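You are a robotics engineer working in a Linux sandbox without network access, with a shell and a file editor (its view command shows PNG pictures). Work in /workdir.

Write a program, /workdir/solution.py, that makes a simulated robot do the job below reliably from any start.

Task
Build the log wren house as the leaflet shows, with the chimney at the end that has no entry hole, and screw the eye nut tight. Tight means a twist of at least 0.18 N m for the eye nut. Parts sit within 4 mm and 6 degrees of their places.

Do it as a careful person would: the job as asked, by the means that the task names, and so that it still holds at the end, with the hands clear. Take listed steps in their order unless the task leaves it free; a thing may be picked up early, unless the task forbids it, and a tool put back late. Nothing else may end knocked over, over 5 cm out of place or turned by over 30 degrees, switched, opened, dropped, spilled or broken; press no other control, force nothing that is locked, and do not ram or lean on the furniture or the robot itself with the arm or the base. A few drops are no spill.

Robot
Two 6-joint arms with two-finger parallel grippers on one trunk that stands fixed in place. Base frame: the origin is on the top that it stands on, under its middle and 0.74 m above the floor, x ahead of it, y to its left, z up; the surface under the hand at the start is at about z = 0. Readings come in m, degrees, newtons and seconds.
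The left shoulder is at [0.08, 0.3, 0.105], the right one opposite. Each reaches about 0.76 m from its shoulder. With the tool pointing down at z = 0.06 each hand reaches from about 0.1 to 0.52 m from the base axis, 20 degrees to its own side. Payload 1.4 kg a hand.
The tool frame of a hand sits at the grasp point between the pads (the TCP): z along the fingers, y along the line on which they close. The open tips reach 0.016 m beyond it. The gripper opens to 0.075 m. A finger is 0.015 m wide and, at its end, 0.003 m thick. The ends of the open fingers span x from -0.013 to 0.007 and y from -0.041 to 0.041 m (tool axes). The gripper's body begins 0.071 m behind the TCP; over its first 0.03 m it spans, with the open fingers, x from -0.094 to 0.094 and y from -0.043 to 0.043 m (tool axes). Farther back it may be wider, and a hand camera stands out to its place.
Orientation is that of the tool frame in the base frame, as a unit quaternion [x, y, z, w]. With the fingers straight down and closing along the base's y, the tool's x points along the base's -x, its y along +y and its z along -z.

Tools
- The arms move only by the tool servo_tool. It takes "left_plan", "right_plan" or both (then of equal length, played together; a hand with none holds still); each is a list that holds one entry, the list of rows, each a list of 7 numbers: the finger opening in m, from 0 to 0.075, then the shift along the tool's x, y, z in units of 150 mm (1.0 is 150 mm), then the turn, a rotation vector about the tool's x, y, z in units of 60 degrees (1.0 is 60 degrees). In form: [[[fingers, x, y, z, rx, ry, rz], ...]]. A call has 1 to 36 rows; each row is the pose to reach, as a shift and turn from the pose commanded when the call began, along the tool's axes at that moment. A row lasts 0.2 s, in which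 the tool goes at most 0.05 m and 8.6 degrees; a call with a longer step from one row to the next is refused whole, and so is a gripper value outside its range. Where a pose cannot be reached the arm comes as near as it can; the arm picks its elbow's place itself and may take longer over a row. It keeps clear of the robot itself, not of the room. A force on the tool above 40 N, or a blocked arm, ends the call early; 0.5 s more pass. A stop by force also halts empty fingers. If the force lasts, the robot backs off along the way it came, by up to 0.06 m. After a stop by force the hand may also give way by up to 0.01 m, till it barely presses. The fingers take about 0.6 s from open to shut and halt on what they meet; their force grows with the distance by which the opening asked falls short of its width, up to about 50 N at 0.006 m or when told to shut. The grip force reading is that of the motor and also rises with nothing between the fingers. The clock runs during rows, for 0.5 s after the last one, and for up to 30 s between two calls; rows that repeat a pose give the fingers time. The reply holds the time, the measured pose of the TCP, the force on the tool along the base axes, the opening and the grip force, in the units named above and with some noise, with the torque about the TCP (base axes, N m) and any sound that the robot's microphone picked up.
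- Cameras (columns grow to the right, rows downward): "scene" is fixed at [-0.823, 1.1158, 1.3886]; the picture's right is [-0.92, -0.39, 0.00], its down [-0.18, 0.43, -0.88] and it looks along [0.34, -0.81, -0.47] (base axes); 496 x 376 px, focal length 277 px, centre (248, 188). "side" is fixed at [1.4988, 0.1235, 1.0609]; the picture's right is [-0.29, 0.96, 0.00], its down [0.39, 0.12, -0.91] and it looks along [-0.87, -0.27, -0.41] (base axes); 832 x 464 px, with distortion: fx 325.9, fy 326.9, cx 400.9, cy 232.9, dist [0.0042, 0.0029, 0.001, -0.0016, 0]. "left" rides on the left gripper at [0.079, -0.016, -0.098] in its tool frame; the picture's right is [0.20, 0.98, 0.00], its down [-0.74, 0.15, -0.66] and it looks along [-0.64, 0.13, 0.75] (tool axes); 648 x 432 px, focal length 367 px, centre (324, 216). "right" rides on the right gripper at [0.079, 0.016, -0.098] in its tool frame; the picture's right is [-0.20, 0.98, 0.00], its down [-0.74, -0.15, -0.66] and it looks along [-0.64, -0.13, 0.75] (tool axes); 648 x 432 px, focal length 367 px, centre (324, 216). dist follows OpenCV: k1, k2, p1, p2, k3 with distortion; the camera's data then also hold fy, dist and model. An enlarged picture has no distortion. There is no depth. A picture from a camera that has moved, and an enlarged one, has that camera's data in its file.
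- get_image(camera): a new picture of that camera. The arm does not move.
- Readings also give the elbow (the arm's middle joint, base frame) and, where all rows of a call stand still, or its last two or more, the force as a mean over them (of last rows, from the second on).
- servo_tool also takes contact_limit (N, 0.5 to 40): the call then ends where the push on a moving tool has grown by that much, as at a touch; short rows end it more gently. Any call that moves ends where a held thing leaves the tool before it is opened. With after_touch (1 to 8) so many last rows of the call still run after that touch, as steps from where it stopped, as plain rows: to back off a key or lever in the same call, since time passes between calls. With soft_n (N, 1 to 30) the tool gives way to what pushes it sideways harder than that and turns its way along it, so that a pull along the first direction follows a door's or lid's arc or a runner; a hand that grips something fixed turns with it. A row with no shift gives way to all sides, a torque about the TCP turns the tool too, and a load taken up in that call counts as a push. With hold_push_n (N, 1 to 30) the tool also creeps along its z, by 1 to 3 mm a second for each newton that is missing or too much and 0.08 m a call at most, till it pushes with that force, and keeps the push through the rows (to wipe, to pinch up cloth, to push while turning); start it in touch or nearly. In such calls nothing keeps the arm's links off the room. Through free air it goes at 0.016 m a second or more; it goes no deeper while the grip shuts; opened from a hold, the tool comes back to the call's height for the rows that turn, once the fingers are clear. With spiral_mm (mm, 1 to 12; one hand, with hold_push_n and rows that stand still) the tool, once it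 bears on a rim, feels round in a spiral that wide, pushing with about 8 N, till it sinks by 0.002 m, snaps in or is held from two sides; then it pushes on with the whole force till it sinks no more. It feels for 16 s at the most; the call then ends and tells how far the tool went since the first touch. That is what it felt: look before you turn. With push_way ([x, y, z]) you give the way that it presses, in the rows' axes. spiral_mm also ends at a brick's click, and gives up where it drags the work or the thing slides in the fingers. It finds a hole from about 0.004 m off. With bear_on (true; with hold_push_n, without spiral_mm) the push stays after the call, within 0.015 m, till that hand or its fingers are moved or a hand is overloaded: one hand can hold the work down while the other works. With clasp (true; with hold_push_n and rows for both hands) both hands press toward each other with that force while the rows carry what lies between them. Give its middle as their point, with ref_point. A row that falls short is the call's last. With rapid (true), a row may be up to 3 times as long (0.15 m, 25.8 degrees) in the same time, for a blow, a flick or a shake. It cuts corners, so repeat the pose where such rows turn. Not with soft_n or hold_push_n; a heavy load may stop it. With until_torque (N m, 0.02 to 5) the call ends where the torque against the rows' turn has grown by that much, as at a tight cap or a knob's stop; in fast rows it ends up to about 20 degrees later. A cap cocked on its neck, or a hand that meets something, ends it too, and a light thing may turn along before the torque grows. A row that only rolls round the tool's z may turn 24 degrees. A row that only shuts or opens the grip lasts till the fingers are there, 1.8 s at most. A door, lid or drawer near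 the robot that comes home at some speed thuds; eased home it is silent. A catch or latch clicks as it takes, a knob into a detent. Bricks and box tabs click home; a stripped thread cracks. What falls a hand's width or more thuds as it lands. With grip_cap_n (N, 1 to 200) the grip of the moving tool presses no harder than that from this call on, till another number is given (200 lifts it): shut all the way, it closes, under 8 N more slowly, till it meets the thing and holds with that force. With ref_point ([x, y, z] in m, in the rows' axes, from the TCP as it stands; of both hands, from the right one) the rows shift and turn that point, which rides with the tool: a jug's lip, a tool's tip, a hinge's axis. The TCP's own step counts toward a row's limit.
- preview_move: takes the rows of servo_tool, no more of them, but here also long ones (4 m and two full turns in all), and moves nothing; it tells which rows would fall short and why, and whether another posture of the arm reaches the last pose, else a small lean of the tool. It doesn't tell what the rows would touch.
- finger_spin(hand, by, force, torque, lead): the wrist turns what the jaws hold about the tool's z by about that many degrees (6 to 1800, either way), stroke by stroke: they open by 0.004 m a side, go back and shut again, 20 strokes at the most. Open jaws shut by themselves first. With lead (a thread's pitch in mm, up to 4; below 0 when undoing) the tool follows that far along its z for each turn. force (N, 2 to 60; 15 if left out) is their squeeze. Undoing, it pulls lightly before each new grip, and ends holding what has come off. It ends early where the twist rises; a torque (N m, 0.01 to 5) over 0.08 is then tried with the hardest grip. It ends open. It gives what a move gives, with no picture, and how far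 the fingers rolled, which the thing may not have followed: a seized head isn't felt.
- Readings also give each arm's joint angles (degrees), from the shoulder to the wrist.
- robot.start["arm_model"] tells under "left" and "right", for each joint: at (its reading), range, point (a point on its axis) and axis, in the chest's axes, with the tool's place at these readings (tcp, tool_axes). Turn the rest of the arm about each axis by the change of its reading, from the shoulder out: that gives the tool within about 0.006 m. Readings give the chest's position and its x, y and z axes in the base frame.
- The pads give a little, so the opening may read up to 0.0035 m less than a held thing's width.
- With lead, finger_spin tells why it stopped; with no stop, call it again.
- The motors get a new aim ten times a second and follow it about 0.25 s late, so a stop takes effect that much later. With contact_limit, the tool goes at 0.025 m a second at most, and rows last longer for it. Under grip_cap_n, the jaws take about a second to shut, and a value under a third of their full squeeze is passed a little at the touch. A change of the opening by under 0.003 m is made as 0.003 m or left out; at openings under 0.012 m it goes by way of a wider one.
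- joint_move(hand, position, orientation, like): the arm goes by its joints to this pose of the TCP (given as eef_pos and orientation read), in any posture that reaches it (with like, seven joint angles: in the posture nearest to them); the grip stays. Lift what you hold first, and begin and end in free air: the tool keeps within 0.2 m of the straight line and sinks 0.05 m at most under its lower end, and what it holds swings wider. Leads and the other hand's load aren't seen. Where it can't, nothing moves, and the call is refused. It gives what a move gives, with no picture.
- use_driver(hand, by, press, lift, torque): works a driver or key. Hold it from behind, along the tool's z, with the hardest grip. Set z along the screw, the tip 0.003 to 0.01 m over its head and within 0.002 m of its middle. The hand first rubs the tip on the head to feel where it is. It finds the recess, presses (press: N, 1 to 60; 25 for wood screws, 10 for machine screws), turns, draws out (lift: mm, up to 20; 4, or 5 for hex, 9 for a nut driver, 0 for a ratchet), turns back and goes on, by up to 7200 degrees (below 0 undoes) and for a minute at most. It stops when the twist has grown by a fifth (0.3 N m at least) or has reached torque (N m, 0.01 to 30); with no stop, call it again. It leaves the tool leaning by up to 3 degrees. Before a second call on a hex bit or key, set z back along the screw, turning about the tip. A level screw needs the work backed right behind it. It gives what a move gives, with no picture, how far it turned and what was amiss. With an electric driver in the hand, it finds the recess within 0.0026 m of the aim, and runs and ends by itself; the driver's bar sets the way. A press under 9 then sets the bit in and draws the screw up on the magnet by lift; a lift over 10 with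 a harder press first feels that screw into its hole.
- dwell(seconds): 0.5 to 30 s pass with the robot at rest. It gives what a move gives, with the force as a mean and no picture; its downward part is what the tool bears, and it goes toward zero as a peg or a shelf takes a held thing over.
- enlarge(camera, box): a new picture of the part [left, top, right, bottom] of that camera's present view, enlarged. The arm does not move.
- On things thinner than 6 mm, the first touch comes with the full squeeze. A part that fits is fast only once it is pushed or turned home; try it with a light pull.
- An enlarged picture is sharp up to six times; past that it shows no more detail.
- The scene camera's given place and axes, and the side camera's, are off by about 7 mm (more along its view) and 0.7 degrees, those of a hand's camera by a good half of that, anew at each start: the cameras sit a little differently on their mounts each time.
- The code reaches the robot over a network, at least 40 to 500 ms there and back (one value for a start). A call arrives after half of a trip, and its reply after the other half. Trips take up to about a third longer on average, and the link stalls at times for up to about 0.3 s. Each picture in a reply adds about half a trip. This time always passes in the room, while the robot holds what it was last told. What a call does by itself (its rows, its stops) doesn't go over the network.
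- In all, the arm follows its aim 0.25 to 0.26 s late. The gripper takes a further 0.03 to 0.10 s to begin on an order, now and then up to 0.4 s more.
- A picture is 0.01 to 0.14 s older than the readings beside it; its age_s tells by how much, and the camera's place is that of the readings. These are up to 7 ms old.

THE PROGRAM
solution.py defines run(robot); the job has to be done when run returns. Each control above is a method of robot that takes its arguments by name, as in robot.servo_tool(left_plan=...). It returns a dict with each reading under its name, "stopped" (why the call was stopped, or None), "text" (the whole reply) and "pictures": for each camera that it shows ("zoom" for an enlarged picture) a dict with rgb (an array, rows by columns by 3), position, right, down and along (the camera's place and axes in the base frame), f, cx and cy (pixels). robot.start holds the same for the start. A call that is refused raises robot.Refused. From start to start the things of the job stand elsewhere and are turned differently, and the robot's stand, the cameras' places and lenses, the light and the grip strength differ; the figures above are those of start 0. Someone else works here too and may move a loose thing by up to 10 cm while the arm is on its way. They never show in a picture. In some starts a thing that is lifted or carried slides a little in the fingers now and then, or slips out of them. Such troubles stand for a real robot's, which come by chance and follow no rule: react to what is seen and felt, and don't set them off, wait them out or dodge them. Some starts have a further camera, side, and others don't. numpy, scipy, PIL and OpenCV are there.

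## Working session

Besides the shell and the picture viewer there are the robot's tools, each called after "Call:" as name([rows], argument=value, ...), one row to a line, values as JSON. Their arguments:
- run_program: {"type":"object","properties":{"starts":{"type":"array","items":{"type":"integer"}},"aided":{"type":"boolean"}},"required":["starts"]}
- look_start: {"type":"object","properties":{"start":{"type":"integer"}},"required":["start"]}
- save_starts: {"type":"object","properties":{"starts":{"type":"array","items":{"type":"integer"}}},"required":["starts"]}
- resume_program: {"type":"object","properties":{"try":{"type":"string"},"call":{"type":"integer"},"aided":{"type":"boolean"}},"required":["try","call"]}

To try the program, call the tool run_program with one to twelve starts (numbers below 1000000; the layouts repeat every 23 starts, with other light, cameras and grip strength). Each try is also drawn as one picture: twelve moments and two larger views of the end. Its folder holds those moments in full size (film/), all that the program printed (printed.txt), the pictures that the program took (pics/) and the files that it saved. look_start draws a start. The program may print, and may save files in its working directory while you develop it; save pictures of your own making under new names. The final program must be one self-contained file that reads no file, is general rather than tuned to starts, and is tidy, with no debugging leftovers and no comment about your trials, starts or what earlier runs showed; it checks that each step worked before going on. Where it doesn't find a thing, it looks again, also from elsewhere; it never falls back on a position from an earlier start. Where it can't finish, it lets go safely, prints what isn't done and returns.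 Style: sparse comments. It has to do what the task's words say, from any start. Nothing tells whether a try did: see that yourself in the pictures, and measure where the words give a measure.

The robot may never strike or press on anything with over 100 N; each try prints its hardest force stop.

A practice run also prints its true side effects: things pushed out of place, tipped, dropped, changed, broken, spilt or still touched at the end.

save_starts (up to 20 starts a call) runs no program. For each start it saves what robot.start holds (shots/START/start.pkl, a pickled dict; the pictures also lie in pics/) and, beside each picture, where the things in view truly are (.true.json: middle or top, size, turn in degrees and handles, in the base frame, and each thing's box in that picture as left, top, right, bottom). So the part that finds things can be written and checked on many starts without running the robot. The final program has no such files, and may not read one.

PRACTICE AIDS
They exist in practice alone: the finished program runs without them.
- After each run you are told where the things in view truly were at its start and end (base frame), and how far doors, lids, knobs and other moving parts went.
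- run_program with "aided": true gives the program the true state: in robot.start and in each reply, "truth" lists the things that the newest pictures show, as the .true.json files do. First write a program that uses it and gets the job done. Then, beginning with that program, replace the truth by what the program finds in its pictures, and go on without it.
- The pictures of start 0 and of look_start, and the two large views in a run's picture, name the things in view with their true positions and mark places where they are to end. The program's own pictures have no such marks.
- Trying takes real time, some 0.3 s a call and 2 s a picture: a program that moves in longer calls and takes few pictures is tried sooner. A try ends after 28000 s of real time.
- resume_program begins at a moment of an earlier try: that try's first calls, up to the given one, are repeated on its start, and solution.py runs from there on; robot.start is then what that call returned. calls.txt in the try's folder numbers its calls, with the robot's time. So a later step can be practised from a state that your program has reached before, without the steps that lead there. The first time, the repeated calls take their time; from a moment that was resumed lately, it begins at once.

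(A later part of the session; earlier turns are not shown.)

```bash
cd /workdir; cat src/c_vision.py src/d_detect.py
```

```text
# ---------------------------------------------------------------- poses as unknowns

class Var:
    """Unknown numbers with a Gaussian prior."""

    def __init__(self, sigma, mean=None):
        self.info = np.diag(np.array(sigma, float) ** -2)
        self.mean = np.zeros(len(sigma)) if mean is None else np.array(mean, float)
        self.x, self.covariance = self.mean.copy(), np.linalg.inv(self.info)

    def commit(self):
        self.mean, self.info = self.x.copy(), np.linalg.inv(self.covariance)


def nudge(x):
    return frame(rot(x[3:]), x[:3])


class ArmModel:
    """How the true hand and its camera differ from the readings: joint zeros, sag, foot and mount."""
    UNITS = np.r_[[DEG] * 12, [MM] * 3, [DEG] * 3, [MM] * 3, [DEG] * 3]
    USUAL = np.r_[0, 0.5, 0, 1, 0, 0, 0, 0.9, 0.7, 2.9, 3.7, 0, 7, 0, -1, 0, -1, 0, np.zeros(6)]
    SPREAD = np.r_[0.8, 0.7, 0.5, 2, 1.7, 3.5, 0.01, 0.4, 0.4, 0.8, 0.8, 0.01, 12, 8, 2, 0.3, 0.5, 0.01,
                   4, 4, 4, 0.3, 0.3, 0.3]

    def __init__(self, side):
        self.side, self.foot = side, shift(0.06, 0.3 * side, 0)
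        right, along = unit([0.2030 * side, 0.9792, 0]), unit([-0.6430, 0.1333 * side, 0.7542])
        self.camera = frame(np.c_[right, np.cross(along, right), along], (0.0786, -0.0163 * side, -0.098))
        self.var = Var(self.SPREAD * self.UNITS, self.USUAL * self.UNITS)
        # With the fingers down, the grasp point is read to within a few millimetres.
        for x, y in ((0.25, 0.1), (0.42, 0.1), (0.25, 0.4), (0.42, 0.4)):
            T = frame(DOWN, (x, y * side, 0.06))
            J = Stance(self, inverse(side, T), 0).state()[1][self.var]
            J = (J[:3] + np.cross(J[3:].T, T[:3, 3]).T) / (np.array([[4], [7], [2.5]]) * MM)
            self.var.info += J.T @ J

    def bend(self, q):
        """Each joint's lever under the hand's weight, and its error."""
        T, points, axes = forward(self.side, q)
        lever = -cross(axes, put(T, (-0.03, 0, -0.09))[..., None, :] - points)[..., 2]
        return lever, np.array([0, 0, 0, 0.1, 0.09, 0]) * DEG * np.tanh(lever / 0.013)

    def stand(self):
        return self.foot @ nudge(self.var.x[12:18]) @ inv(self.foot)

    def error(self, q):
        lever, play = self.bend(q)
        return self.var.x[:6] + self.var.x[6:12] * lever + play

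    def chain(self, q, error=None):
        B = self.stand()
        T, points, axes = forward(self.side, q + (self.error(q) if error is None else error))
        return B @ T, put(B, points), axes @ B[:3, :3].T

    def joints(self, T):
        """Readings at which the true tool stands at T."""
        q = inverse(self.side, inv(self.stand()) @ T)
        return q - self.error(q - self.var.x[:6])

    def eye(self):
        return self.camera @ nudge(self.var.x[18:])


class Stance:
    """One arm at rest at given readings."""

    def __init__(self, model, q, opening, slack=0.1):
        self.model, self.q, self.opening = model, q, opening
        self.slack = Var(np.array([1, 0.7, 0.7, 1, 1, 1]) * slack * DEG)
        self.lever, self.play = model.bend(q)

    def chain(self):
        x = self.model.var.x
        return self.model.chain(self.q, x[:6] + x[6:12] * self.lever + self.play + self.slack.x)

    def state(self):
        T, points, axes = self.chain()
        J = np.r_[cross(points, axes).T, axes.T]
        return T, {self.model.var: np.c_[J, J * self.lever, twists(self.model.foot), np.zeros((6, 6))], self.slack: J}

    def camera(self):
        T, links = self.state()
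        T = T @ self.model.eye()
        links[self.model.var][:, 18:] = twists(T)
        return T, links


class Body:
    """A part; its pose is given in the base frame, or in the tool frame of the arm that holds it."""

    def __init__(self, kind, pose, holder=None):
        self.kind, self.shape, self.holder = kind, SHAPES[kind], holder
        self.askew, self.aim = False, None
        self.set(pose)

    def set(self, pose, shift_mm=0.01, turn_deg=0.01):
        self.origin = pose.copy()
        self.var = Var(np.r_[np.ones(3) * shift_mm * MM, np.ones(3) * turn_deg * DEG])

    def loosen(self, shift_mm, turn_deg):
        self.set(self.pose, shift_mm, turn_deg)

    def slide(self, shift_mm, tilt_deg=0.3):
        """Lets it shift and turn on the table, however it lies."""
        self.loosen([shift_mm, shift_mm, 0.3], [tilt_deg, tilt_deg, shift_mm * MM / self.shape.radius / DEG])
        R = block_diag(self.origin[:3, :3], self.origin[:3, :3])
        self.var.info = R.T @ self.var.info @ R

    def pinch(self, shift_mm, turn_deg):
        """Lets it slide and turn between the pads of a hand."""
        self.loosen([shift_mm, 0.8, shift_mm], [0.6, turn_deg, 1.0])
        R = block_diag(self.origin[:3, :3], self.origin[:3, :3])
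        self.var.info = R.T @ self.var.info @ R

    @property
    def pose(self):
        return self.origin @ nudge(self.var.x)

    def state(self, stances):
        T, links = (np.eye(4), {}) if self.holder is None else stances[self.holder].state()
        T = T @ self.pose
        return T, {**links, self.var: twists(T)}


class Finger(Body):
    def __init__(self, holder, sign):
        super().__init__("finger1" if sign > 0 else "finger2", np.eye(4), holder)
        self.sign = sign

    def state(self, stances):
        T, links = stances[self.holder].state()
        return T @ shift(0, self.sign * stances[self.holder].opening / 2, 0), links


# ---------------------------------------------------------------- fitting edges

class View:
    """A hand camera's picture, with the stances of both arms."""

    def __init__(self, picture, side, stances):
        picture = picture or dict(rgb=None, f=366.9, cx=324, cy=216)
        self.rgb, self.side, self.stances = picture["rgb"], side, stances
        self.f, self.centre = picture["f"], np.array([picture["cx"], picture["cy"]]) - 0.5
        self.size = np.array((648, 432) if self.rgb is None else self.rgb.shape[1::-1])

    def camera(self):
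        return self.stances[self.side].camera()

    def project(self, C, points):
        local = (points - C[:3, 3]) @ C[:3, :3]
        depth = np.where(local[..., 2:] > 0.01, local[..., 2:], np.nan)
        return np.nan_to_num(local[..., :2] / depth * self.f + self.centre, nan=-1e4), local

    def within(self, uv, margin=2):
        return ((uv > margin) & (uv < self.size - 1 - margin)).all(-1)

    def sample(self, uv):
        return cv2.remap(self.rgb, uv.astype(np.float32), None, cv2.INTER_LINEAR, borderMode=cv2.BORDER_REPLICATE)


def pierces(planes, points, eye, grow):
    """Which of the sight lines from the points to the eye pass through a convex piece."""
    a = points @ planes[:, :3].T + planes[:, 3] - grow
    b = planes[:, :3] @ eye + planes[:, 3] - grow
    t = a / np.where(np.abs(a - b) < 1e-12, 1e-12, a - b)
    enter = np.where(a > 0, np.where(b > 0, 2.0, t), 0.0).max(1)
    leave = np.where((a <= 0) & (b > 0), t, 1.0).min(1)
    return enter < leave


class Blockers:
    """What may hide an edge in a view: the bodies, both hands and the other arm."""

    def __init__(self, view, bodies):
        self.eye = view.camera()[0][:3, 3]
        solids = [(b.shape, b.state(view.stances)[0], -0.15 * MM) for b in bodies]
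        balls = [(0.06, 0.3 * side, z, 0.05) for side in (1, -1) for z in (0.04, 0.11)]
        for side, stance in view.stances.items():
            T, points, axes = stance.chain()
            solids.append((SHAPES["palm"], T, 0.0))
            if not any(isinstance(b, Finger) for b in bodies):
                solids += [(f.shape, f.state(view.stances)[0], 1.2 * MM) for f in (Finger(side, 1), Finger(side, -1))]
            balls += list(np.column_stack(arm_balls(side, T, points, axes))[-4 if side == view.side else 0:])
        self.centres, self.radii = np.array(balls)[:, :3], np.array(balls)[:, 3]
        solids.append((SHAPES["stand"], np.eye(4), 0.0))
        self.solids = [(shape, inv(T), grow) for shape, T, grow in solids]

    def hide(self, points):
        ray = points - self.eye
        to_ball = self.centres - self.eye
        t = np.clip(ray @ to_ball.T / (ray * ray).sum(1, keepdims=True), 0, 1)
        out = (norm(t[..., None] * ray[:, None] - to_ball) < self.radii + 3 * MM).any(1)
        for shape, Ti, grow in self.solids:
            p, e = put(Ti, points), put(Ti, self.eye)
            near = np.flatnonzero(pierces(shape.bounds, p, e, max(grow, 0)) & ~out)
            for planes in shape.planes:
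                if len(near):
                    hit = pierces(planes, p[near], e, grow)
                    out[near[hit]] = True
                    near = near[~hit]
        return out


class Edges:
    """The visible edge points of one body in one view, and the picture's edges near them."""

    def __init__(self, view, body, blockers, reach, limit=400):
        self.view, self.body = view, body
        shape, T, C = body.shape, body.state(view.stances)[0], view.camera()[0]
        sight = unit(put(inv(T), C[:3, 3]) - shape.points)
        f1, f2 = (sight * shape.n1).sum(1), (sight * shape.n2).sum(1)
        rim = f1 * f2 < 0
        i = np.flatnonzero(rim | (shape.crease & (np.minimum(f1, f2) > 0.12)))
        world = put(T, shape.points[i])
        uv, local = view.project(C, world)
        ok = view.within(uv, 4)
        if ok.any():
            ok[ok] = ~blockers.hide(world[ok])
        i, uv, local = i[ok], uv[ok], local[ok]
        d = shape.along[i] @ (C[:3, :3].T @ T[:3, :3]).T
        tangent = d[:, :2] - local[:, :2] * d[:, 2:] / local[:, 2:]
        pixels = norm(tangent) * shape.length[i] * view.f / local[:, 2]
        share = np.minimum(pixels / max(4.0, pixels.sum() / limit), 1) * (norm(tangent) > 0.15)
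        ok = np.diff(np.floor(np.r_[0, np.cumsum(share)] + 1e-6)) > 0
        self.index, self.uv, self.tangent = i[ok], uv[ok], unit(tangent[ok])
        self.points, self.rim, self.count = shape.points[self.index], rim[self.index], int(ok.sum())
        self.normal = self.tangent[:, ::-1] * (1, -1)
        if self.count:
            self.scale = view.f / np.median(local[ok, 2])
            self.reach = int(np.clip(reach * self.scale, 3, 60))
            self.search()

    def search(self):
        steps = np.arange(-self.reach - 4, self.reach + 5)
        grid = self.uv[:, None] + steps[None, :, None] * self.normal[:, None]
        rgb = np.mean([self.view.sample(grid + k * self.tangent[:, None]) for k in (-2, -1, 0, 1, 2)], axis=0)
        colour = np.log(rgb + 12) @ np.array([[0.3, 2.5, 0], [0.55, -2.5, 1.2], [0.15, 0, -1.2]])
        slope = (colour[:, 2:] - colour[:, :-2]) / 2
        size = norm(slope)
        sharp = norm(slope[:, 3:-3] - 0.35 * (slope[:, 6:] + slope[:, :-6]))
        left, mid, right = size[:, 2:-4], size[:, 3:-3], size[:, 4:-2]
        peak = (mid >= left) & (mid > right) & self.view.within(grid[:, 4:-4], 1)
        strength = np.where(peak, np.minimum(sharp, mid), 0)
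        best = np.argsort(-strength, axis=1)[:, :5]
        place = steps[4:-4] + 0.5 * (left - right) / np.minimum(left - 2 * mid + right, -1e-9)
        self.found = np.take_along_axis(place, best, 1)
        strength = np.take_along_axis(strength, best, 1)
        self.weight = strength ** 2 / (strength ** 2 + 0.03 ** 2)
        self.weight *= np.sqrt(strength / np.maximum(strength[:, :1], 1e-6))

    def linear(self, T, C):
        """Each point's present offset along its normal (pixels) and its gradient by the body's twist."""
        world = put(T, self.points)
        uv, local = self.view.project(C, world)
        g = np.c_[self.normal, -(self.normal * local[:, :2]).sum(1) / local[:, 2]] * self.view.f / local[:, 2:]
        g = g @ C[:3, :3].T
        return ((uv - self.uv) * self.normal).sum(1), np.c_[g, cross(world, g)]

    def match(self, offset, sigma):
        miss = self.found - offset[:, None]
        w = self.weight * np.exp(-0.5 * (miss / sigma) ** 2)
        total = w.sum(1)
        return (w * miss).sum(1) / np.maximum(total, 1e-9), total / (total + 0.15)

    def agreement(self, sigma=1.2):
        offset = self.linear(self.body.state(self.view.stances)[0], self.view.camera()[0])[0]
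        return (self.weight * np.exp(-0.5 * ((self.found - offset[:, None]) / sigma) ** 2)).max(1)


def linearise(edges, columns, size):
    cameras, out = {}, []
    for e in edges:
        if e.view not in cameras:
            cameras[e.view] = e.view.camera()
        C, moves_camera = cameras[e.view]
        T, moves_body = e.body.state(e.view.stances)
        A = np.zeros((6, size))
        for links, sign in ((moves_body, 1), (moves_camera, -1)):
            for var, J in links.items():
                if var in columns:
                    A[:, columns[var]] += sign * J
        out.append((e, *e.linear(T, C), A))
    return out


def fit(views, bodies, free, others=(), reaches=(3.0, 1.2)):
    """Moves the free unknowns until the bodies' edges lie on those of the pictures."""
    ends = np.cumsum([len(v.x) for v in free])
    columns = {v: slice(end - len(v.x), end) for v, end in zip(free, ends)}
    prior, mean = block_diag(*[v.info for v in free]), np.concatenate([v.mean for v in free])
    edges = []
    for reach in reaches:
        edges = []
        for view in views:
            blockers = Blockers(view, [*bodies, *others])
            edges += [e for e in (Edges(view, b, blockers, reach * MM) for b in bodies) if e.count > 3]
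        for part in (0.5, 0.4, 0.3, 0.22, 0.15, 0.1, 0.07, 0.0):
            x = np.concatenate([v.x for v in free])
            H, g = prior.copy(), prior @ (mean - x)
            for e, offset, J, A in linearise(edges, columns, ends[-1]):
                sigma = max(0.8, 0.2 * MM * e.scale, part * e.reach)
                miss, w = e.match(offset, sigma)
                w = w / (2 * max(1.0, 0.5 * sigma)) ** 2
                used = np.flatnonzero(A.any(0))
                A = A[:, used]
                H[np.ix_(used, used)] += A.T @ ((J.T * w) @ J) @ A
                g[used] += A.T @ (J.T @ (w * miss))
            step = np.linalg.solve(H, g)
            for v in free:
                v.x = v.x + step[columns[v]]
    covariance = np.linalg.inv(H)
    for v in free:
        v.covariance = covariance[columns[v], columns[v]]
    return edges



def agreement(edges, body=None):
    """The share of a body's outline, or of all, that the pictures bear out."""
    return np.concatenate([e.agreement() for e in edges if body in (e.body, None)] + [np.zeros(12)]).mean()


def support(edges, body):
    """Like the agreement, but the short edges of a long part count as much as the long ones."""
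    own = [e for e in edges if e.body is body]
    if not own:
        return 0.0
    agreed = np.concatenate([e.agreement() for e in own])
    lengthwise = np.concatenate([np.abs(body.shape.along[e.index] @ body.shape.long) > 0.7 for e in own])
    return math.sqrt(np.prod([agreed[group].sum() / (group.sum() + 5) for group in (lengthwise, ~lengthwise)]))


def slipped(views, body, others, reach):
    """The other pose along the body's length at which its short edges show best."""
    steps, scores = np.linspace(-reach, reach, 81), 0.0
    for view in views:
        e, T = Edges(view, body, Blockers(view, [body, *others]), reach), body.state(view.stances)[0]
        if e.count:
            offset, J = e.linear(T, view.camera()[0])
            miss = e.found - (offset + steps[:, None] * (J[:, :3] @ T[:3, :3] @ body.shape.long))[..., None]
            scores += (e.weight * np.exp(-0.5 * (miss / max(1.5, MM * e.scale)) ** 2)).max(2).sum(1)
    return body.pose @ shift(steps[np.argmax(scores * (np.abs(steps) > 4 * MM))] * body.shape.long)
# ---------------------------------------------------------------- finding parts by colour and outline

COLOUR = dict(base="wood", cleats="wood", log="wood", ridge="wood", plain="red", entry="red", roof="green", nut="brass",
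              chimney="stone", leaflet="paper")
# Roll and pitch (degrees) with which each kind can lie on the table; the usual one first.
RESTS = dict(log=[(0, 0)], plain=[(0, 0), (90, 0)], entry=[(0, 0), (90, 0)], roof=[(0, 0), (161, 0)],
             ridge=[(0, 0), (90, 0), (180, -4.5)], chimney=[(0, 0), (90, 0)], nut=[(103, 0), (0, 0)], leaflet=[(0, 0)])
TWINS = dict(log=[EX * math.pi / 2], ridge=[EZ * math.pi])


def ramp(x, low, high):
    return np.clip((x - low) / (high - low), 0, 1)


def chroma(rgb):
    """Redness, yellowness and brightness as logarithms."""
    mix = np.array([[1, 0, 0.3], [-1, 1, 0.5], [0, -1, 0.2]], np.float32)
    return np.log(cv2.GaussianBlur(rgb.astype(np.float32), (0, 0), 0.9) + 3) @ mix


def ground(view, pixels, height=0.0):
    """Where the sight lines of pixels meet a level plane."""
    C = view.camera()[0]
    rays = np.insert((pixels - view.centre) / view.f, 2, 1, axis=-1) @ C[:3, :3].T
    return C[:3, 3] + rays * ((C[2, 3] - height) / np.maximum(-rays[..., 2], 0.05))[..., None]


class Table:
    """The table's colour in each camera, and its extent."""

    def __init__(self, views):
        self.low, self.high = np.array([-0.06, -0.4]), np.array([0.78, 0.4])
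        self.colours = {side: self.colour([v for v in views if v.side == side]) for side in (1, -1)}

    def uncovered(self, view, stride=4):
        """The pixels in which the table shows, with whatever lies on it."""
        size = view.size // stride
        points = ground(view, (np.mgrid[:size[0], :size[1]].T.reshape(-1, 2) + 0.5) * stride - 0.5)
        free = ((points[:, :2] > self.low) & (points[:, :2] < self.high)).all(1)
        free[free] = ~Blockers(view, []).hide(points[free])
        free = cv2.resize(free.reshape(size[::-1]).astype(np.float32), tuple(view.size.tolist()))
        return (cv2.erode(free, np.ones((5, 5))) > 0.7) & (view.rgb.max(2) > 14)

    def colour(self, views):
        samples = np.concatenate([chroma(v.rgb)[self.uncovered(v) & (np.abs(v.rgb[..., 0] - 168.0) < 78)][::7]
                                  for v in views])
        hue = samples[:, 0] - 0.55 * samples[:, 1]
        counts, bins = np.histogram(hue[samples[:, 1] > np.percentile(samples[:, 1], 20)], 100, (-0.5, 0.5))
        mode = bins[np.convolve(counts, np.hanning(9), "same").argmax()]
        return np.median(samples[np.abs(hue - mode) < 0.04], axis=0)

    def find_sides(self, views):
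        """Its sides are where the brightness falls most on the way out."""
        ys = np.arange(0.36, 0.56, 0.002)
        for side, bound in ((1, self.high), (-1, self.low)):
            points, falls = np.stack(np.meshgrid(np.arange(0.15, 0.75, 0.01), side * ys, 0.0), -1)[:, :, 0], 0
            for view in views:
                uv = view.project(view.camera()[0], points)[0]
                seen = view.within(uv)
                seen[seen] = ~Blockers(view, []).hide(points[seen])
                bright = np.log(view.sample(uv)[..., 1] + 3.0)
                falls += (np.clip(bright[:-3] - bright[3:], -0.4, 0.4) * (seen[:-3] & seen[3:])).sum(1)
            bound[1] = side * (ys[falls.argmax()] - 2 * MM)

    def sides(self, y):
        """Distance to the nearer side."""
        return np.minimum(y - self.low[1], self.high[1] - y)

    def shows(self, view, colour):
        """From 1 where the colour shows on the table to -1 where another does; 0 where the table is hidden."""
        free = self.uncovered(view)
        return ((2 * likeness(view.rgb, self.colours[view.side], colour, free) - 1) * free).astype(np.float32)


def likeness(rgb, table, colour, free):
    """How much each pixel has a part's colour, from 0 to 1."""
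    red, yellow, bright = np.moveaxis(chroma(rgb) - table, 2, 0)
    hue = red - 0.55 * yellow
    if colour == "wood":
        return ramp(hue, 0.035, 0.105) * ramp(cv2.dilate(hue, np.ones((5, 5))), 0.55, 0.4)
    if colour == "red":
        return ramp(hue, 0.28, 0.42)
    if colour == "green":
        return ramp(red, -0.22, -0.36) * ramp(hue, -0.1, -0.2) * ramp(rgb[..., 0] * 1.0, 235, 215)
    if colour == "brass":
        return cv2.dilate(ramp(yellow - 1.5 * hue, 0.3, 0.55) * ramp(hue, 0.03, -0.03) * ramp(yellow, 0.1, 0.25), np.ones((3, 3)))
    if colour == "paper":
        return ramp(yellow, -0.13, -0.23)
    around = np.where(free, bright, np.median(np.r_[bright[free], 0]))
    around = cv2.medianBlur(((around + 3) * 50).clip(0, 255).astype(np.uint8), 121) / 50 - 3
    return ramp(around - bright - 2.5 * yellow, 0.4, 0.7) * ramp(yellow, 0, -0.08) * ramp(np.abs(hue), 0.16, 0.08)


def resting(kind, roll, pitch):
    """The pose in which a part lies with its middle over the origin."""
    shape, T = SHAPES[kind], turn(EY * pitch * DEG) @ turn(EX * roll * DEG)
    return shift(*-put(T, shape.middle)[:2], -put(T, shape.corners)[:, 2].min()) @ T


class Clues:
    """Where some views show a colour that no known body accounts for."""

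    def __init__(self, views, table, bodies, colour):
        self.views, self.colour, self.maps = views, colour, [table.shows(v, colour) for v in views]
        self.explain(*bodies)

    def explain(self, *bodies):
        """A known body may hide the sought one, and its own colour tells nothing."""
        for (view, field), body in itertools.product(zip(self.views, self.maps), bodies):
            C, covered = view.camera()[0], np.zeros(field.shape, np.uint8)
            for piece in body.shape.pieces:
                uv = view.project(C, put(body.state(view.stances)[0], piece))[0]
                if uv.min() > -5e3:
                    outline = cv2.convexHull(uv.round().astype(np.int32))
                    cv2.fillConvexPoly(covered, outline, 1)
                    cv2.polylines(covered, [outline], True, 1, 4)
            alike = body.kind == "leaflet" or self.colour in (COLOUR[body.kind], "paper", "stone")
            field[covered > 0] = np.maximum(field[covered > 0], 0) * (not alike)

    def weigh(self, shape, poses):
        """Evidence for each pose: the colour on the shape, less that just round it."""
        points, total = put(poses, shape.probes).astype(np.float32), np.zeros(len(poses))
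        for view, field in zip(self.views, self.maps):
            uv = view.project(view.camera()[0].astype(np.float32), points)[0].astype(np.float32)
            on, off = np.split(cv2.remap(field, uv, None, cv2.INTER_LINEAR), 2, axis=1)
            total += on.mean(1) - 0.7 * np.maximum(off, 0).mean(1)
        return total

    def climb(self, shape, poses, freedom, sizes, random, keep=40):
        """Improves the best of the poses by random shifts and turns in the given freedoms; gives them, best first."""
        for size in sizes:
            poses = poses[np.argsort(-self.weigh(shape, poses))[:keep]]
            steps = random.normal(size=(len(poses), 12, 6)) * freedom * size * MM
            steps[:, 0] = 0
            R = Rotation.from_rotvec(steps[..., 3:].reshape(-1, 3) / shape.radius).as_matrix().reshape(-1, 12, 3, 3)
            middle = put(poses, shape.middle)[:, None]
            tries = frame(R, middle + steps[..., :3] - (R @ middle[..., None])[..., 0]) @ poses[:, None]
            best = self.weigh(shape, tries.reshape(-1, 4, 4)).reshape(-1, 12).argmax(1)
            poses, keep = tries[np.arange(len(poses)), best], max(6, int(keep * 0.7))
        return poses[np.argsort(-self.weigh(shape, poses))]

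    def guess(self, kind, rest, random, tried, count=1200):
        """The likeliest pose of a part that lies in the given way, away from the tried ones; None without a trace."""
        shape, lying = SHAPES["board" if kind == "roof" else kind], resting(kind, *rest)
        inner = put(lying, np.split(shape.probes, 2)[0])
        spots = [ground(v, np.argwhere(cv2.erode(field, np.ones((3, 3))) > 0.4)[::3, ::-1], inner[:, 2].mean())
                 for v, field in zip(self.views, self.maps)]
        cells = np.unique((np.concatenate(spots)[:, :2] / (6 * MM)).round(), axis=0) * 6 * MM
        for T in tried if shape.radius < 0.05 else ():
            cells = cells[norm(cells - put(T, shape.middle)[:2]) > 35 * MM]
        if not len(cells):
            return None
        at, anchors = random.choice(cells, count), 0.7 * random.choice(inner, count) * (1, 1, 0)
        poses = flat(*at.T, random.uniform(-1, 1, count) * (0.3 if kind == "leaflet" else math.pi)) @ frame(t=-anchors) @ lying
        sizes = np.array([10, 8, 6, 4, 3, 2, 1.2]) * min(1.0, shape.radius / 0.06)
        poses = self.climb(shape, poses, (1, 1, 0, 0, 0, 1), sizes, random)
        T = next((T for T in poses if all(gap(T, other)[0] > 12 * MM for other in tried)), poses[0])
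        note("log", "  guess", kind, rest, self.weigh(shape, T[None])[0], T[:3, 3] * 1e3)
        return T if self.weigh(shape, T[None])[0] > 0.12 else None
```

```bash
cd /workdir; cat src/f_look.py src/f_survey.py; ls dev; cat dev/mk.py; cat dev/t47.py; cat /tmp/g4.py
```

```text
# ---------------------------------------------------------------- looking

class Eyes(Rig):
    def stances(self, slack=0.1):
        stances = {side: Stance(arm.model, arm.q, arm.opening, slack) for side, arm in self.arms.items()}
        for side, arm in self.arms.items():
            stances[side].slack.x = arm.slack
        return stances

    def shoot(self, arm, stances, points=None):
        """A picture by a hand's camera, enlarged round the points if any are given."""
        if points is not None:
            whole = View(None, arm.side, stances)
            uv = np.clip(whole.project(whole.camera()[0], points)[0], 0, whole.size)
            half = np.clip((np.ptp(uv, axis=0) / whole.size).max() * 0.58 + 0.02, 0.1, 0.5) * whole.size
            middle = np.clip((uv.max(0) + uv.min(0)) / 2, half, whole.size - half)
            if half[0] < 0.42 * whole.size[0]:
                corners = np.r_[middle - half, middle + half].round().astype(int).tolist()
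                return View(self.call("enlarge", camera=arm.name, box=corners)["pictures"]["zoom"], arm.side, stances)
        return View(self.call("get_image", camera=arm.name)["pictures"][arm.name], arm.side, stances)

    def visible(self, arm, q, points, skip):
        stances = self.stances()
        stances[arm.side] = Stance(arm.model, q, OPEN)
        view = View(None, arm.side, stances)
        seen = view.within(view.project(view.camera()[0], points)[0], 8)
        return (seen & ~Blockers(view, [b for b in self.bodies if b not in skip]).hide(points)).mean()

    def face(self, arm, points, reach, rise, skip=(), keep=False, unlike=()):
        """Brings an empty hand's camera to where it sees the points, from the given distances and elevations."""
        middle, count = points.mean(0), 4000
        az, roll = self.random.uniform(0, 2 * math.pi, (2, count))
        el, d = self.random.uniform(*rise, count) * DEG, self.random.uniform(*reach, count)
        R = about(2, az) @ about(1, math.pi / 2 + el) @ about(2, roll)
        Q = arm.model.joints(frame(R @ about(0, -11 * DEG), middle - d[:, None] * R[..., 2]) @ inv(arm.model.eye()))
        cost = 0.05 * norm((Q - arm.q) * (2, 2, 2, 1, 1, 0.5)) + 0.2 * d / reach[1]
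        for view in unlike:
            cost += 0.8 * np.exp(-(norm(unit(middle - view.camera()[0][:3, 3]) - R[..., 2]) / 0.45) ** 2)
        order = np.flatnonzero(leeway(arm.side, Q) > 4 * DEG)
        order = order[np.argsort(cost[order])[:200]]
        order = order[self.room(arm, Q[order], OPEN) > 1.5 * ROOM][:30] if len(order) else order
        choices = [(self.visible(arm, Q[i], points, skip), cost[i], Q[i]) for i in order]
        if keep and norm(put(arm.pose(), arm.model.eye()[:3, 3]) - middle) < 1.15 * reach[1]:
            choices.append((self.visible(arm, arm.q, points, skip), 0.12, None))
        for share, _, q in sorted(choices, key=lambda c: c[1] - c[0])[:4]:
            try:
                if share > 0.25:
                    if q is not None:
                        self.travel(arm, q, OPEN)
                    return True
            except NoWay:
                pass
        return False

    def measure(self, views, loose, marks=(), reaches=(3.0, 1.2), learn=True):
        """Fits the loose bodies to the views; with landmarks, the arms' own errors as well."""
        shown, stances = [*loose, *marks], views[0].stances
        arms = [self.arms[side] for side in {v.side for v in views}] if marks else []
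        free = [b.var for b in shown] + [stances[arm.side].slack for arm in arms] + [arm.model.var for arm in arms if learn]
        edges = fit(views, shown, free, [b for b in self.bodies if b not in shown], reaches)
        scores = {b: agreement(edges, b) for b in shown}
        note("measure", self, views, loose, marks, scores)
        for arm in arms if learn else ():
            arm.slack = stances[arm.side].slack.x
            arm.model.var.commit()
        return scores
# ---------------------------------------------------------------- getting to know the table

OUTLOOKS = np.array([(-23, 11, 79, 75, -36, -101), (-20, -13, 98, 83, -28, -80), (-13, -30, 123, 64, -43, -102),
                     (-61, -29, 117, 53, 18, 112), (-5, 14, 75, 68, 26, 101), (26, 13, 86, 42, -49, -109),
                     (-7, -24, 102, 79, -6, -77), (22, -18, 103, 81, -22, -101)]) * DEG
KIT = ["leaflet"] + ["roof"] * 2 + ["plain"] * 2 + ["ridge"] + ["log"] * 12 + ["chimney", "nut"]


class Survey(Eyes):
    def __init__(self, robot):
        super().__init__(robot)
        self.built, self.missing, self.ready, self.shaken = [], [], False, False

    def adjust(self, views, bodies, reaches):
        """Fits the bodies and both arms' errors to many views at once."""
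        fingers = [Finger(side, sign) for side in self.arms for sign in (1, -1)]
        free = [a.model.var for a in self.arms.values()] + [v.stances[v.side].slack for v in views]
        edges = fit(views, bodies + fingers, free + [b.var for b in bodies],
                    [b for b in self.bodies if b not in bodies], reaches)
        return {b: support(edges, b) for b in bodies}

    def sight_fingers(self, arm, views):
        """Finds how a camera sits on its hand, from several first guesses."""
        var, fingers, tries = arm.model.var, [Finger(arm.side, 1), Finger(arm.side, -1)], []
        for offset in [np.zeros(3), *box(7, 7, 10)]:
            var.x = var.mean + np.r_[np.zeros(18), offset * MM, np.zeros(3)]
            tries.append((agreement(fit(views, fingers, [var], reaches=(4, 2, 0.8))), var.x))
            if tries[-1][0] > 0.72:
                break
        var.x = max(tries, key=lambda t: t[0])[1]
        note("log", "fingers", np.array([t[0] for t in tries]), var.x[18:21] * 1e3)

    def sight_base(self, view, spread):
        """Finds the base in one view, and turns that view's joints until it shows where it is believed to be."""
        clues, base = Clues([view], self.table, [], "wood"), self.base
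        score, seen, T = 0, None, base.pose
        for attempt in range(24):
            if attempt % 3 == 1:
                poses = base.pose @ flat(*self.random.normal(size=(3, 600)) * [[spread], [spread], [0.04]])
                T = clues.climb(SHAPES["plate"], poses, np.array([1, 1, 0, 0.3, 0.3, 0.6]), (6, 5, 4, 3, 2), self.random, 12)[0]
            elif attempt:
                T = seen.pose @ nudge(self.random.normal(size=6) * np.r_[[6 * MM] * 3, [2 * DEG] * 3])
            guess = Body("base", T)
            guess.loosen(6, 2)
            found = agreement(fit([view], [guess], [guess.var], reaches=(10, 6, 3, 1.5)))
            if found > score or seen is None:
                score, seen = found, guess
            if score > 0.78:
                break
        note("log", "sight", attempt, score, (seen.pose[:3, 3] - base.pose[:3, 3]) * 1e3, rotvec(seen.pose) / DEG)
        if score < 0.6:
            return False
        wanted, slack = base.pose @ inv(seen.pose) @ view.camera()[0], view.stances[view.side].slack
        for _ in range(4):
            C, links = view.camera()
            step = wanted @ inv(C)
            slack.x = slack.x + np.linalg.solve(links[slack], np.r_[step[:3, 3], rotvec(step)])
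        return True

    def calibrate(self, views):
        """Learns both arms' errors from their own fingers and from the base."""
        for arm in self.arms.values():
            self.sight_fingers(arm, [v for v in views if v.side == arm.side][:3])
        self.table = Table(views)
        self.base = Body("base", flat(0.32, 0, 0))
        self.base.loosen([40, 40, 0.01], [0.01, 0.01, 1])
        used = []
        for view in views * 2:
            if view not in used and self.sight_base(view, 0.015 if used else 0.035):
                used.append(view)
                self.adjust(used, [self.base], (5, 2))
        return len({v.side for v in used}) == 2

    def seeing(self, views, body, most=6):
        """The views that show the body best."""
        points = put(body.pose, np.split(body.shape.probes, 2)[0])

        def worth(view):
            uv, local = view.project(view.camera()[0], points)
            seen = view.within(uv, 4) & ~Blockers(view, []).hide(points)
            return seen.mean() / norm(local).mean()
        return [view for w, view in sorted(((worth(v), v) for v in views), key=lambda p: -p[0])[:most] if w > 0.2]

    def settle(self, views, kind, T, twins):
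        """Fits a part near T, and the poses that look much like the result; gives the best with its score."""
        def attempt(pose, reaches=(2.5, 1.2)):
            body = Body(kind, pose)
            body.slide(5, 2 if kind == "nut" else 0.3)
            tries.append((support(fit(views, [body], [body.var], self.bodies, reaches), body), body))
            return max(tries, key=lambda t: t[0])

        shape, views, tries = SHAPES[kind], self.seeing(views, Body(kind, T)), []
        score, body = attempt(T, (5, 2.5, 1.2))
        if shape.radius > 0.05 and score < 0.78:
            score, body = attempt(slipped(views, body, self.bodies, 0.55 * shape.radius))
        for step in self.random.normal(size=(10, 3)) * (4 * MM, 4 * MM, 16 * DEG) if shape.radius < 0.05 else ():
            if 0.3 < score < 0.72:
                at = shift(put(T, shape.middle))
                score, body = attempt(at @ flat(*step) @ inv(at) @ T, (5, 2.5, 1.2))
        for T in [body.pose @ shift(shape.middle) @ turn(twin) @ shift(-shape.middle) for twin in twins]:
            score, body = attempt(T)
        note("log", "   settle", kind, np.array([t[0] for t in tries]))
        return score, body

    def seek(self, views, enough, usual=False):
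        """Adds to the known bodies those missing parts that the views show well enough."""
        clues = {}
        for kind in list(self.missing):
            if COLOUR[kind] not in clues:
                clues = {COLOUR[kind]: Clues(views, self.table, self.bodies, COLOUR[kind])}
            traces, tries, rests = clues[COLOUR[kind]], [(0, None)], RESTS[kind][:1 if usual else None]
            twins, tried = [] if usual and kind == "log" else TWINS.get(kind, []), {rest: [] for rest in rests}
            for rest in rests * (3 if SHAPES[kind].radius > 0.05 else 5):
                T = traces.guess(kind, rest, self.random, tried[rest])
                if T is not None:
                    tried[rest].append(T)
                    tries.append(self.settle(views, kind, T, twins))
                if tries[-1][0] > (0.62 if usual else 0.72):
                    break
            score, body = max(tries, key=lambda t: t[0])
            if score > enough:
                self.bodies.append(body)
                self.missing.remove(kind)
                note("log", "FOUND" if self.ready else "  guess", kind, score, body.pose[:3, 3] * 1e3, rotvec(body.pose) / DEG)
                traces.explain(body)

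    def loose(self):
        return [b for b in self.standing() if b.kind in RESTS and b.kind != "leaflet" and b not in self.built]

    def lose(self, body):
        """Counts a part as missing; if it was over the house, that may have been hit."""
        if body in self.bodies:
            note("log", "LOST", body.kind, body.pose[:3, 3] * 1e3)
            self.bodies.remove(body)
            self.missing.append(body.kind)
            self.lead = put(body.pose, body.shape.middle)
            self.shaken |= bool(self.built) and self.lead[2] > 0.03 and norm((self.lead - self.base.pose[:3, 3])[:2]) < 0.2

    def review(self, arm):
        """Takes a picture and refits the loose parts in it; those that have gone count as missing."""
        view = self.shoot(arm, self.stances(0.5))
        shown, slack = [b for b in self.loose() if self.seeing([view], b)], view.stances[arm.side].slack
        known = shown + [self.base, self.cleats]
        rest = [b for b in self.bodies if b not in known]
        fit([view], known, [slack], rest, (9, 4))
        for body in shown:
            if body.askew:
                body.loosen(2, 2)
            else:
                body.slide(3, 2 if body.kind == "nut" else 0.3)
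        edges = fit([view], known, [slack] + [b.var for b in shown], rest, (5, 2.5, 1.2))
        note("measure", self, [view], shown, [], {b: support(edges, b) for b in shown})
        arm.slack = slack.x
        for body in shown:
            if agreement(edges, body) < 0.3 and sum(e.count for e in edges if e.body is body) > 50:
                self.lose(body)
        return view, {b: support(edges, b) for b in shown}

    def glance(self, points, reach=(0.2, 0.3), rise=(50, 85), unlike=()):
        """A new view of the points by a free hand, if one can be had."""
        last = unlike[-1].side if unlike else 0
        for arm in sorted(self.arms.values(), key=lambda a: a.side * (0.1 * last - points[:, 1].mean())):
            if arm.held is None and any(self.face(arm, points, np.add(reach, more), rise, unlike=unlike) for more in (0, 0.1)):
                return [self.review(arm)[0]]
        return []

    def search(self):
        """Looks over the table, outward from where a part was last seen, until no part is missing."""
        near = self.lead = (self.base.pose[:3, 3] if self.lead is None else self.lead) * (1, 1, 0)
        spots = np.array(list(itertools.product((0.1, 0.25, 0.42, 0.58), (-0.36, -0.2, 0, 0.2, 0.36), [0.0])))
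        patch, views = np.insert(np.r_[circle(0.05, 6), circle(0.1, 12)], 2, 0.02, axis=1), []
        for k, spot in enumerate([near] * 4 + list(spots[np.argsort(norm(spots - near))])):
            if not self.missing:
                break
            views += self.glance(spot + patch + EZ * self.height_at(spot), rise=(45, 85), unlike=views[-3:])
            if k and views:
                note("search", self, views[-4:])
                self.seek(views[-4:], 0.66 if k < 3 else 0.56)
        self.lead = None

    def height_at(self, spot):
        """How high the house stands near a spot."""
        return max([0.0] + [b.pose[2, 3] for b in self.built if norm((b.pose[:3, 3] - spot)[:2]) < 0.1])

    def holed(self, views, gable):
        """How many more views show an entry hole in a gable than a plain face."""
        rings, votes = np.concatenate([circle(r)[:-1] for r in (5, 10, 18, 20)]) + (0, DIM["entry_z"]), 0
        for view in views:
            sight = put(inv(gable.pose), view.camera()[0][:3, 3])
            points = put(gable.pose, prism(rings, 1, np.sign(sight[1]) * (DIM["gable_t"] + 0.5)) * MM)
            uv = view.project(view.camera()[0], points)[0]
            if abs(unit(sight)[1]) > 0.3 and view.within(uv).all() and not Blockers(view, self.bodies).hide(points).any():
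                bright = np.log(view.sample(uv[None])[0, :, 0] + 8.0).reshape(2, -1)
                inner, outer = np.abs(bright - np.median(bright[1])).mean(1)
                votes += 1 if inner > outer + 0.02 else -1
        return votes

    def tell_gables(self, views):
        gables = [b for b in self.bodies if b.kind == "plain"]
        for gable in gables * 3:
            evidence = [self.holed(views, b) for b in gables]
            note("log", "holes", evidence)
            if abs(evidence[0] - evidence[1]) > 1:
                break
            views = views + self.glance(put(gable.pose, box(20, 26, (20, 40)) * MM), rise=(25, 50), unlike=views[-2:])
        entry = gables[np.argmax(evidence)]
        entry.kind, entry.shape = "entry", SHAPES["entry"]

    def outlook(self):
        """Views of the whole table, from high enough to clear whatever stands on it."""
        views = []
        for arm in self.arms.values():
            for q in OUTLOOKS * (arm.side, 1, 1, 1, arm.side, arm.side):
                self.travel(arm, q, OPEN)
                views.append(self.shoot(arm, self.stances()))
        return views

    def chart(self, views):
        """Calibrates the arms and finds the parts in the views of the outlook."""
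        if not self.calibrate([views[k + first] for k in (0, 2, 1, 3) for first in (0, len(OUTLOOKS))]):
            raise Setback("the base was not found")
        self.table.find_sides(views)
        self.cleats = Body("cleats", self.base.pose)
        self.cleats.slide(2)
        self.bodies, self.missing = [self.base, self.cleats], list(KIT)
        self.seek(views, 0.5, usual=True)
        scores = self.adjust(views, list(self.bodies), (3, 1.2))
        note("log", "adjusted", np.array(list(scores.values())))
        for body in self.loose():
            if scores[body] < 0.62:
                self.lose(body)
        self.seek(views, 0.62, usual=True)
        for arm in self.arms.values():
            arm.model.var.commit()
        self.cleats.set(self.cleats.pose)

    def survey(self):
        self.bodies, self.fixtures[1:], self.lead = [], [Body("unseen", np.eye(4))], None
        for arm in self.arms.values():
            arm.model = ArmModel(arm.side)
        views = self.outlook()
        note("views", self, views)
        self.chart(views)
        self.search()
        if self.missing:
            raise Setback("not found: " + ", ".join(self.missing))
        self.fixtures[1:] = [Body("easel", b.pose) for b in self.bodies if b.kind == "leaflet"]
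        self.tell_gables(views)
        self.ready = True
__pycache__
boot.py
cal.py
cal1.pkl
cal1f.pkl
cal2.pkl
cal6.pkl
dimfit.py
ed.py
fake.py
fitkin.py
gen2.py
genviews.py
genviews2.py
grip_views.pkl
guard.pkl
guard.py
guardfit.py
kin.py
kin0.py
layouts.py
lib.py
mech.py
mk.py
nut1.py
nut2.py
nut3.py
plane.py
plot.py
scene1.pkl
scenes.py
sfm.py
sheet.py
show.py
sum.py
t1.py
t10.py
t11.py
t12.py
t13.py
t14.py
t15.py
t16.py
t17.py
t18.py
t19.py
t2.py
t20.py
t21.py
t22.py
t23.py
t24.py
t25.py
t26.py
t27.py
t28.py
t29.py
t3.py
t30.py
t31.py
t32.py
t33.py
t34.py
t35.py
t36.py
t37.py
t38.py
t39.py
t4.py
t40.py
t41.py
t42.py
t43.py
t44.py
t45.py
t46.py
t47.py
t48.py
t5.py
t6.py
t7.py
t8.py
t9.py
tele.py
truecam.py
views.pkl
"""mk.py NAME [body]: dev solution.py on a snapshot of src."""
import sys,shutil
name=sys.argv[1];shutil.rmtree(f'/workdir/snap/{name}',ignore_errors=True);shutil.copytree('/workdir/src',f'/workdir/snap/{name}')
body=sys.argv[2] if len(sys.argv)>2 else 'lib.run(robot)'
open('/workdir/solution.py','w').write(f'''import sys,os;sys.path.insert(0,'/workdir/dev');os.environ['SRC']='/workdir/snap/{name}'
import lib
from lib import *
def run(robot):
    begin(robot)
    try:
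        {body}
    except Exception: say(traceback.format_exc())
''')
from lib import *
from fake import Fake
import lib
for n in map(int,sys.argv[1:]):
    job=undump(f'/tmp/scene{n}.pkl');job.robot=Fake();costs=[]
    lib.note=lambda what,*a:costs.append(a[1]) if a[0]=='cost' else None
    def cost(*a,**k):
        try:p=job.plan(*a,**k)
        except Setback:return 'X',None
        return f'{costs[-1]:.0f}'+('R' if p[3] else '' if callable(p[4]) else 'd'),p
    line=[];small={k:[] for k in('nut','chimney')}
    for step in range(19):
        w=job.vacancies(step);kind=[k for k,_ in w if any(b.kind==k for b in job.loose())][0]
        if step in(0,2,4,6,8,10):
            for k in small:
                b=[b for b in job.bodies if b.kind==k]
                small[k].append(f"{min(job.taking(a,b[0],b[0].pose,0).min() for a in job.arms.values()):.0f}")
        parts,aims=[b for b in job.loose() if b.kind==kind],[a for k,a in w if k==kind]
        c,p=cost(parts,aims);line.append(c)
        b=p[0] if p else parts[0];aim=p[4] if p and callable(p[4]) else aims[0]
        b.set(aim());job.accept(b,aim)
    print(n,' '.join(line),small,flush=True)
import sys;sys.path.insert(0,'/workdir/dev')
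from lib import *
from fake import Fake
D=pickle.load(open('/tmp/guardD.pkl','rb'));job=Job(Fake());arm=job.arms[1];arm.model.var.x*=0
import collections;by=collections.defaultdict(list)
for d in D:
    if d[0]==2:continue
    q=inverse(1,d[2])[None];g=guard_gap(1,*forward(1,q)[:2])[0]*1e3;job.arms[-1].q=d[4]
    r=job.room(arm,q,d[3],alone=True)[0]*1e3;r2=job.room(arm,q,d[3])[0]*1e3
    by[d[0],d[1]].append((g,r,r2))
    if d[1]!='free' and r>2:print(d[0],d[1][-12:],round(g),round(r),round(r2),(q[0]/DEG).round(),(d[2][:3,3]*1e3).round())
for k,v in by.items():print(k,len(v),np.percentile(np.array(v)[:,0],[0,10,50,90,100]).round())
```

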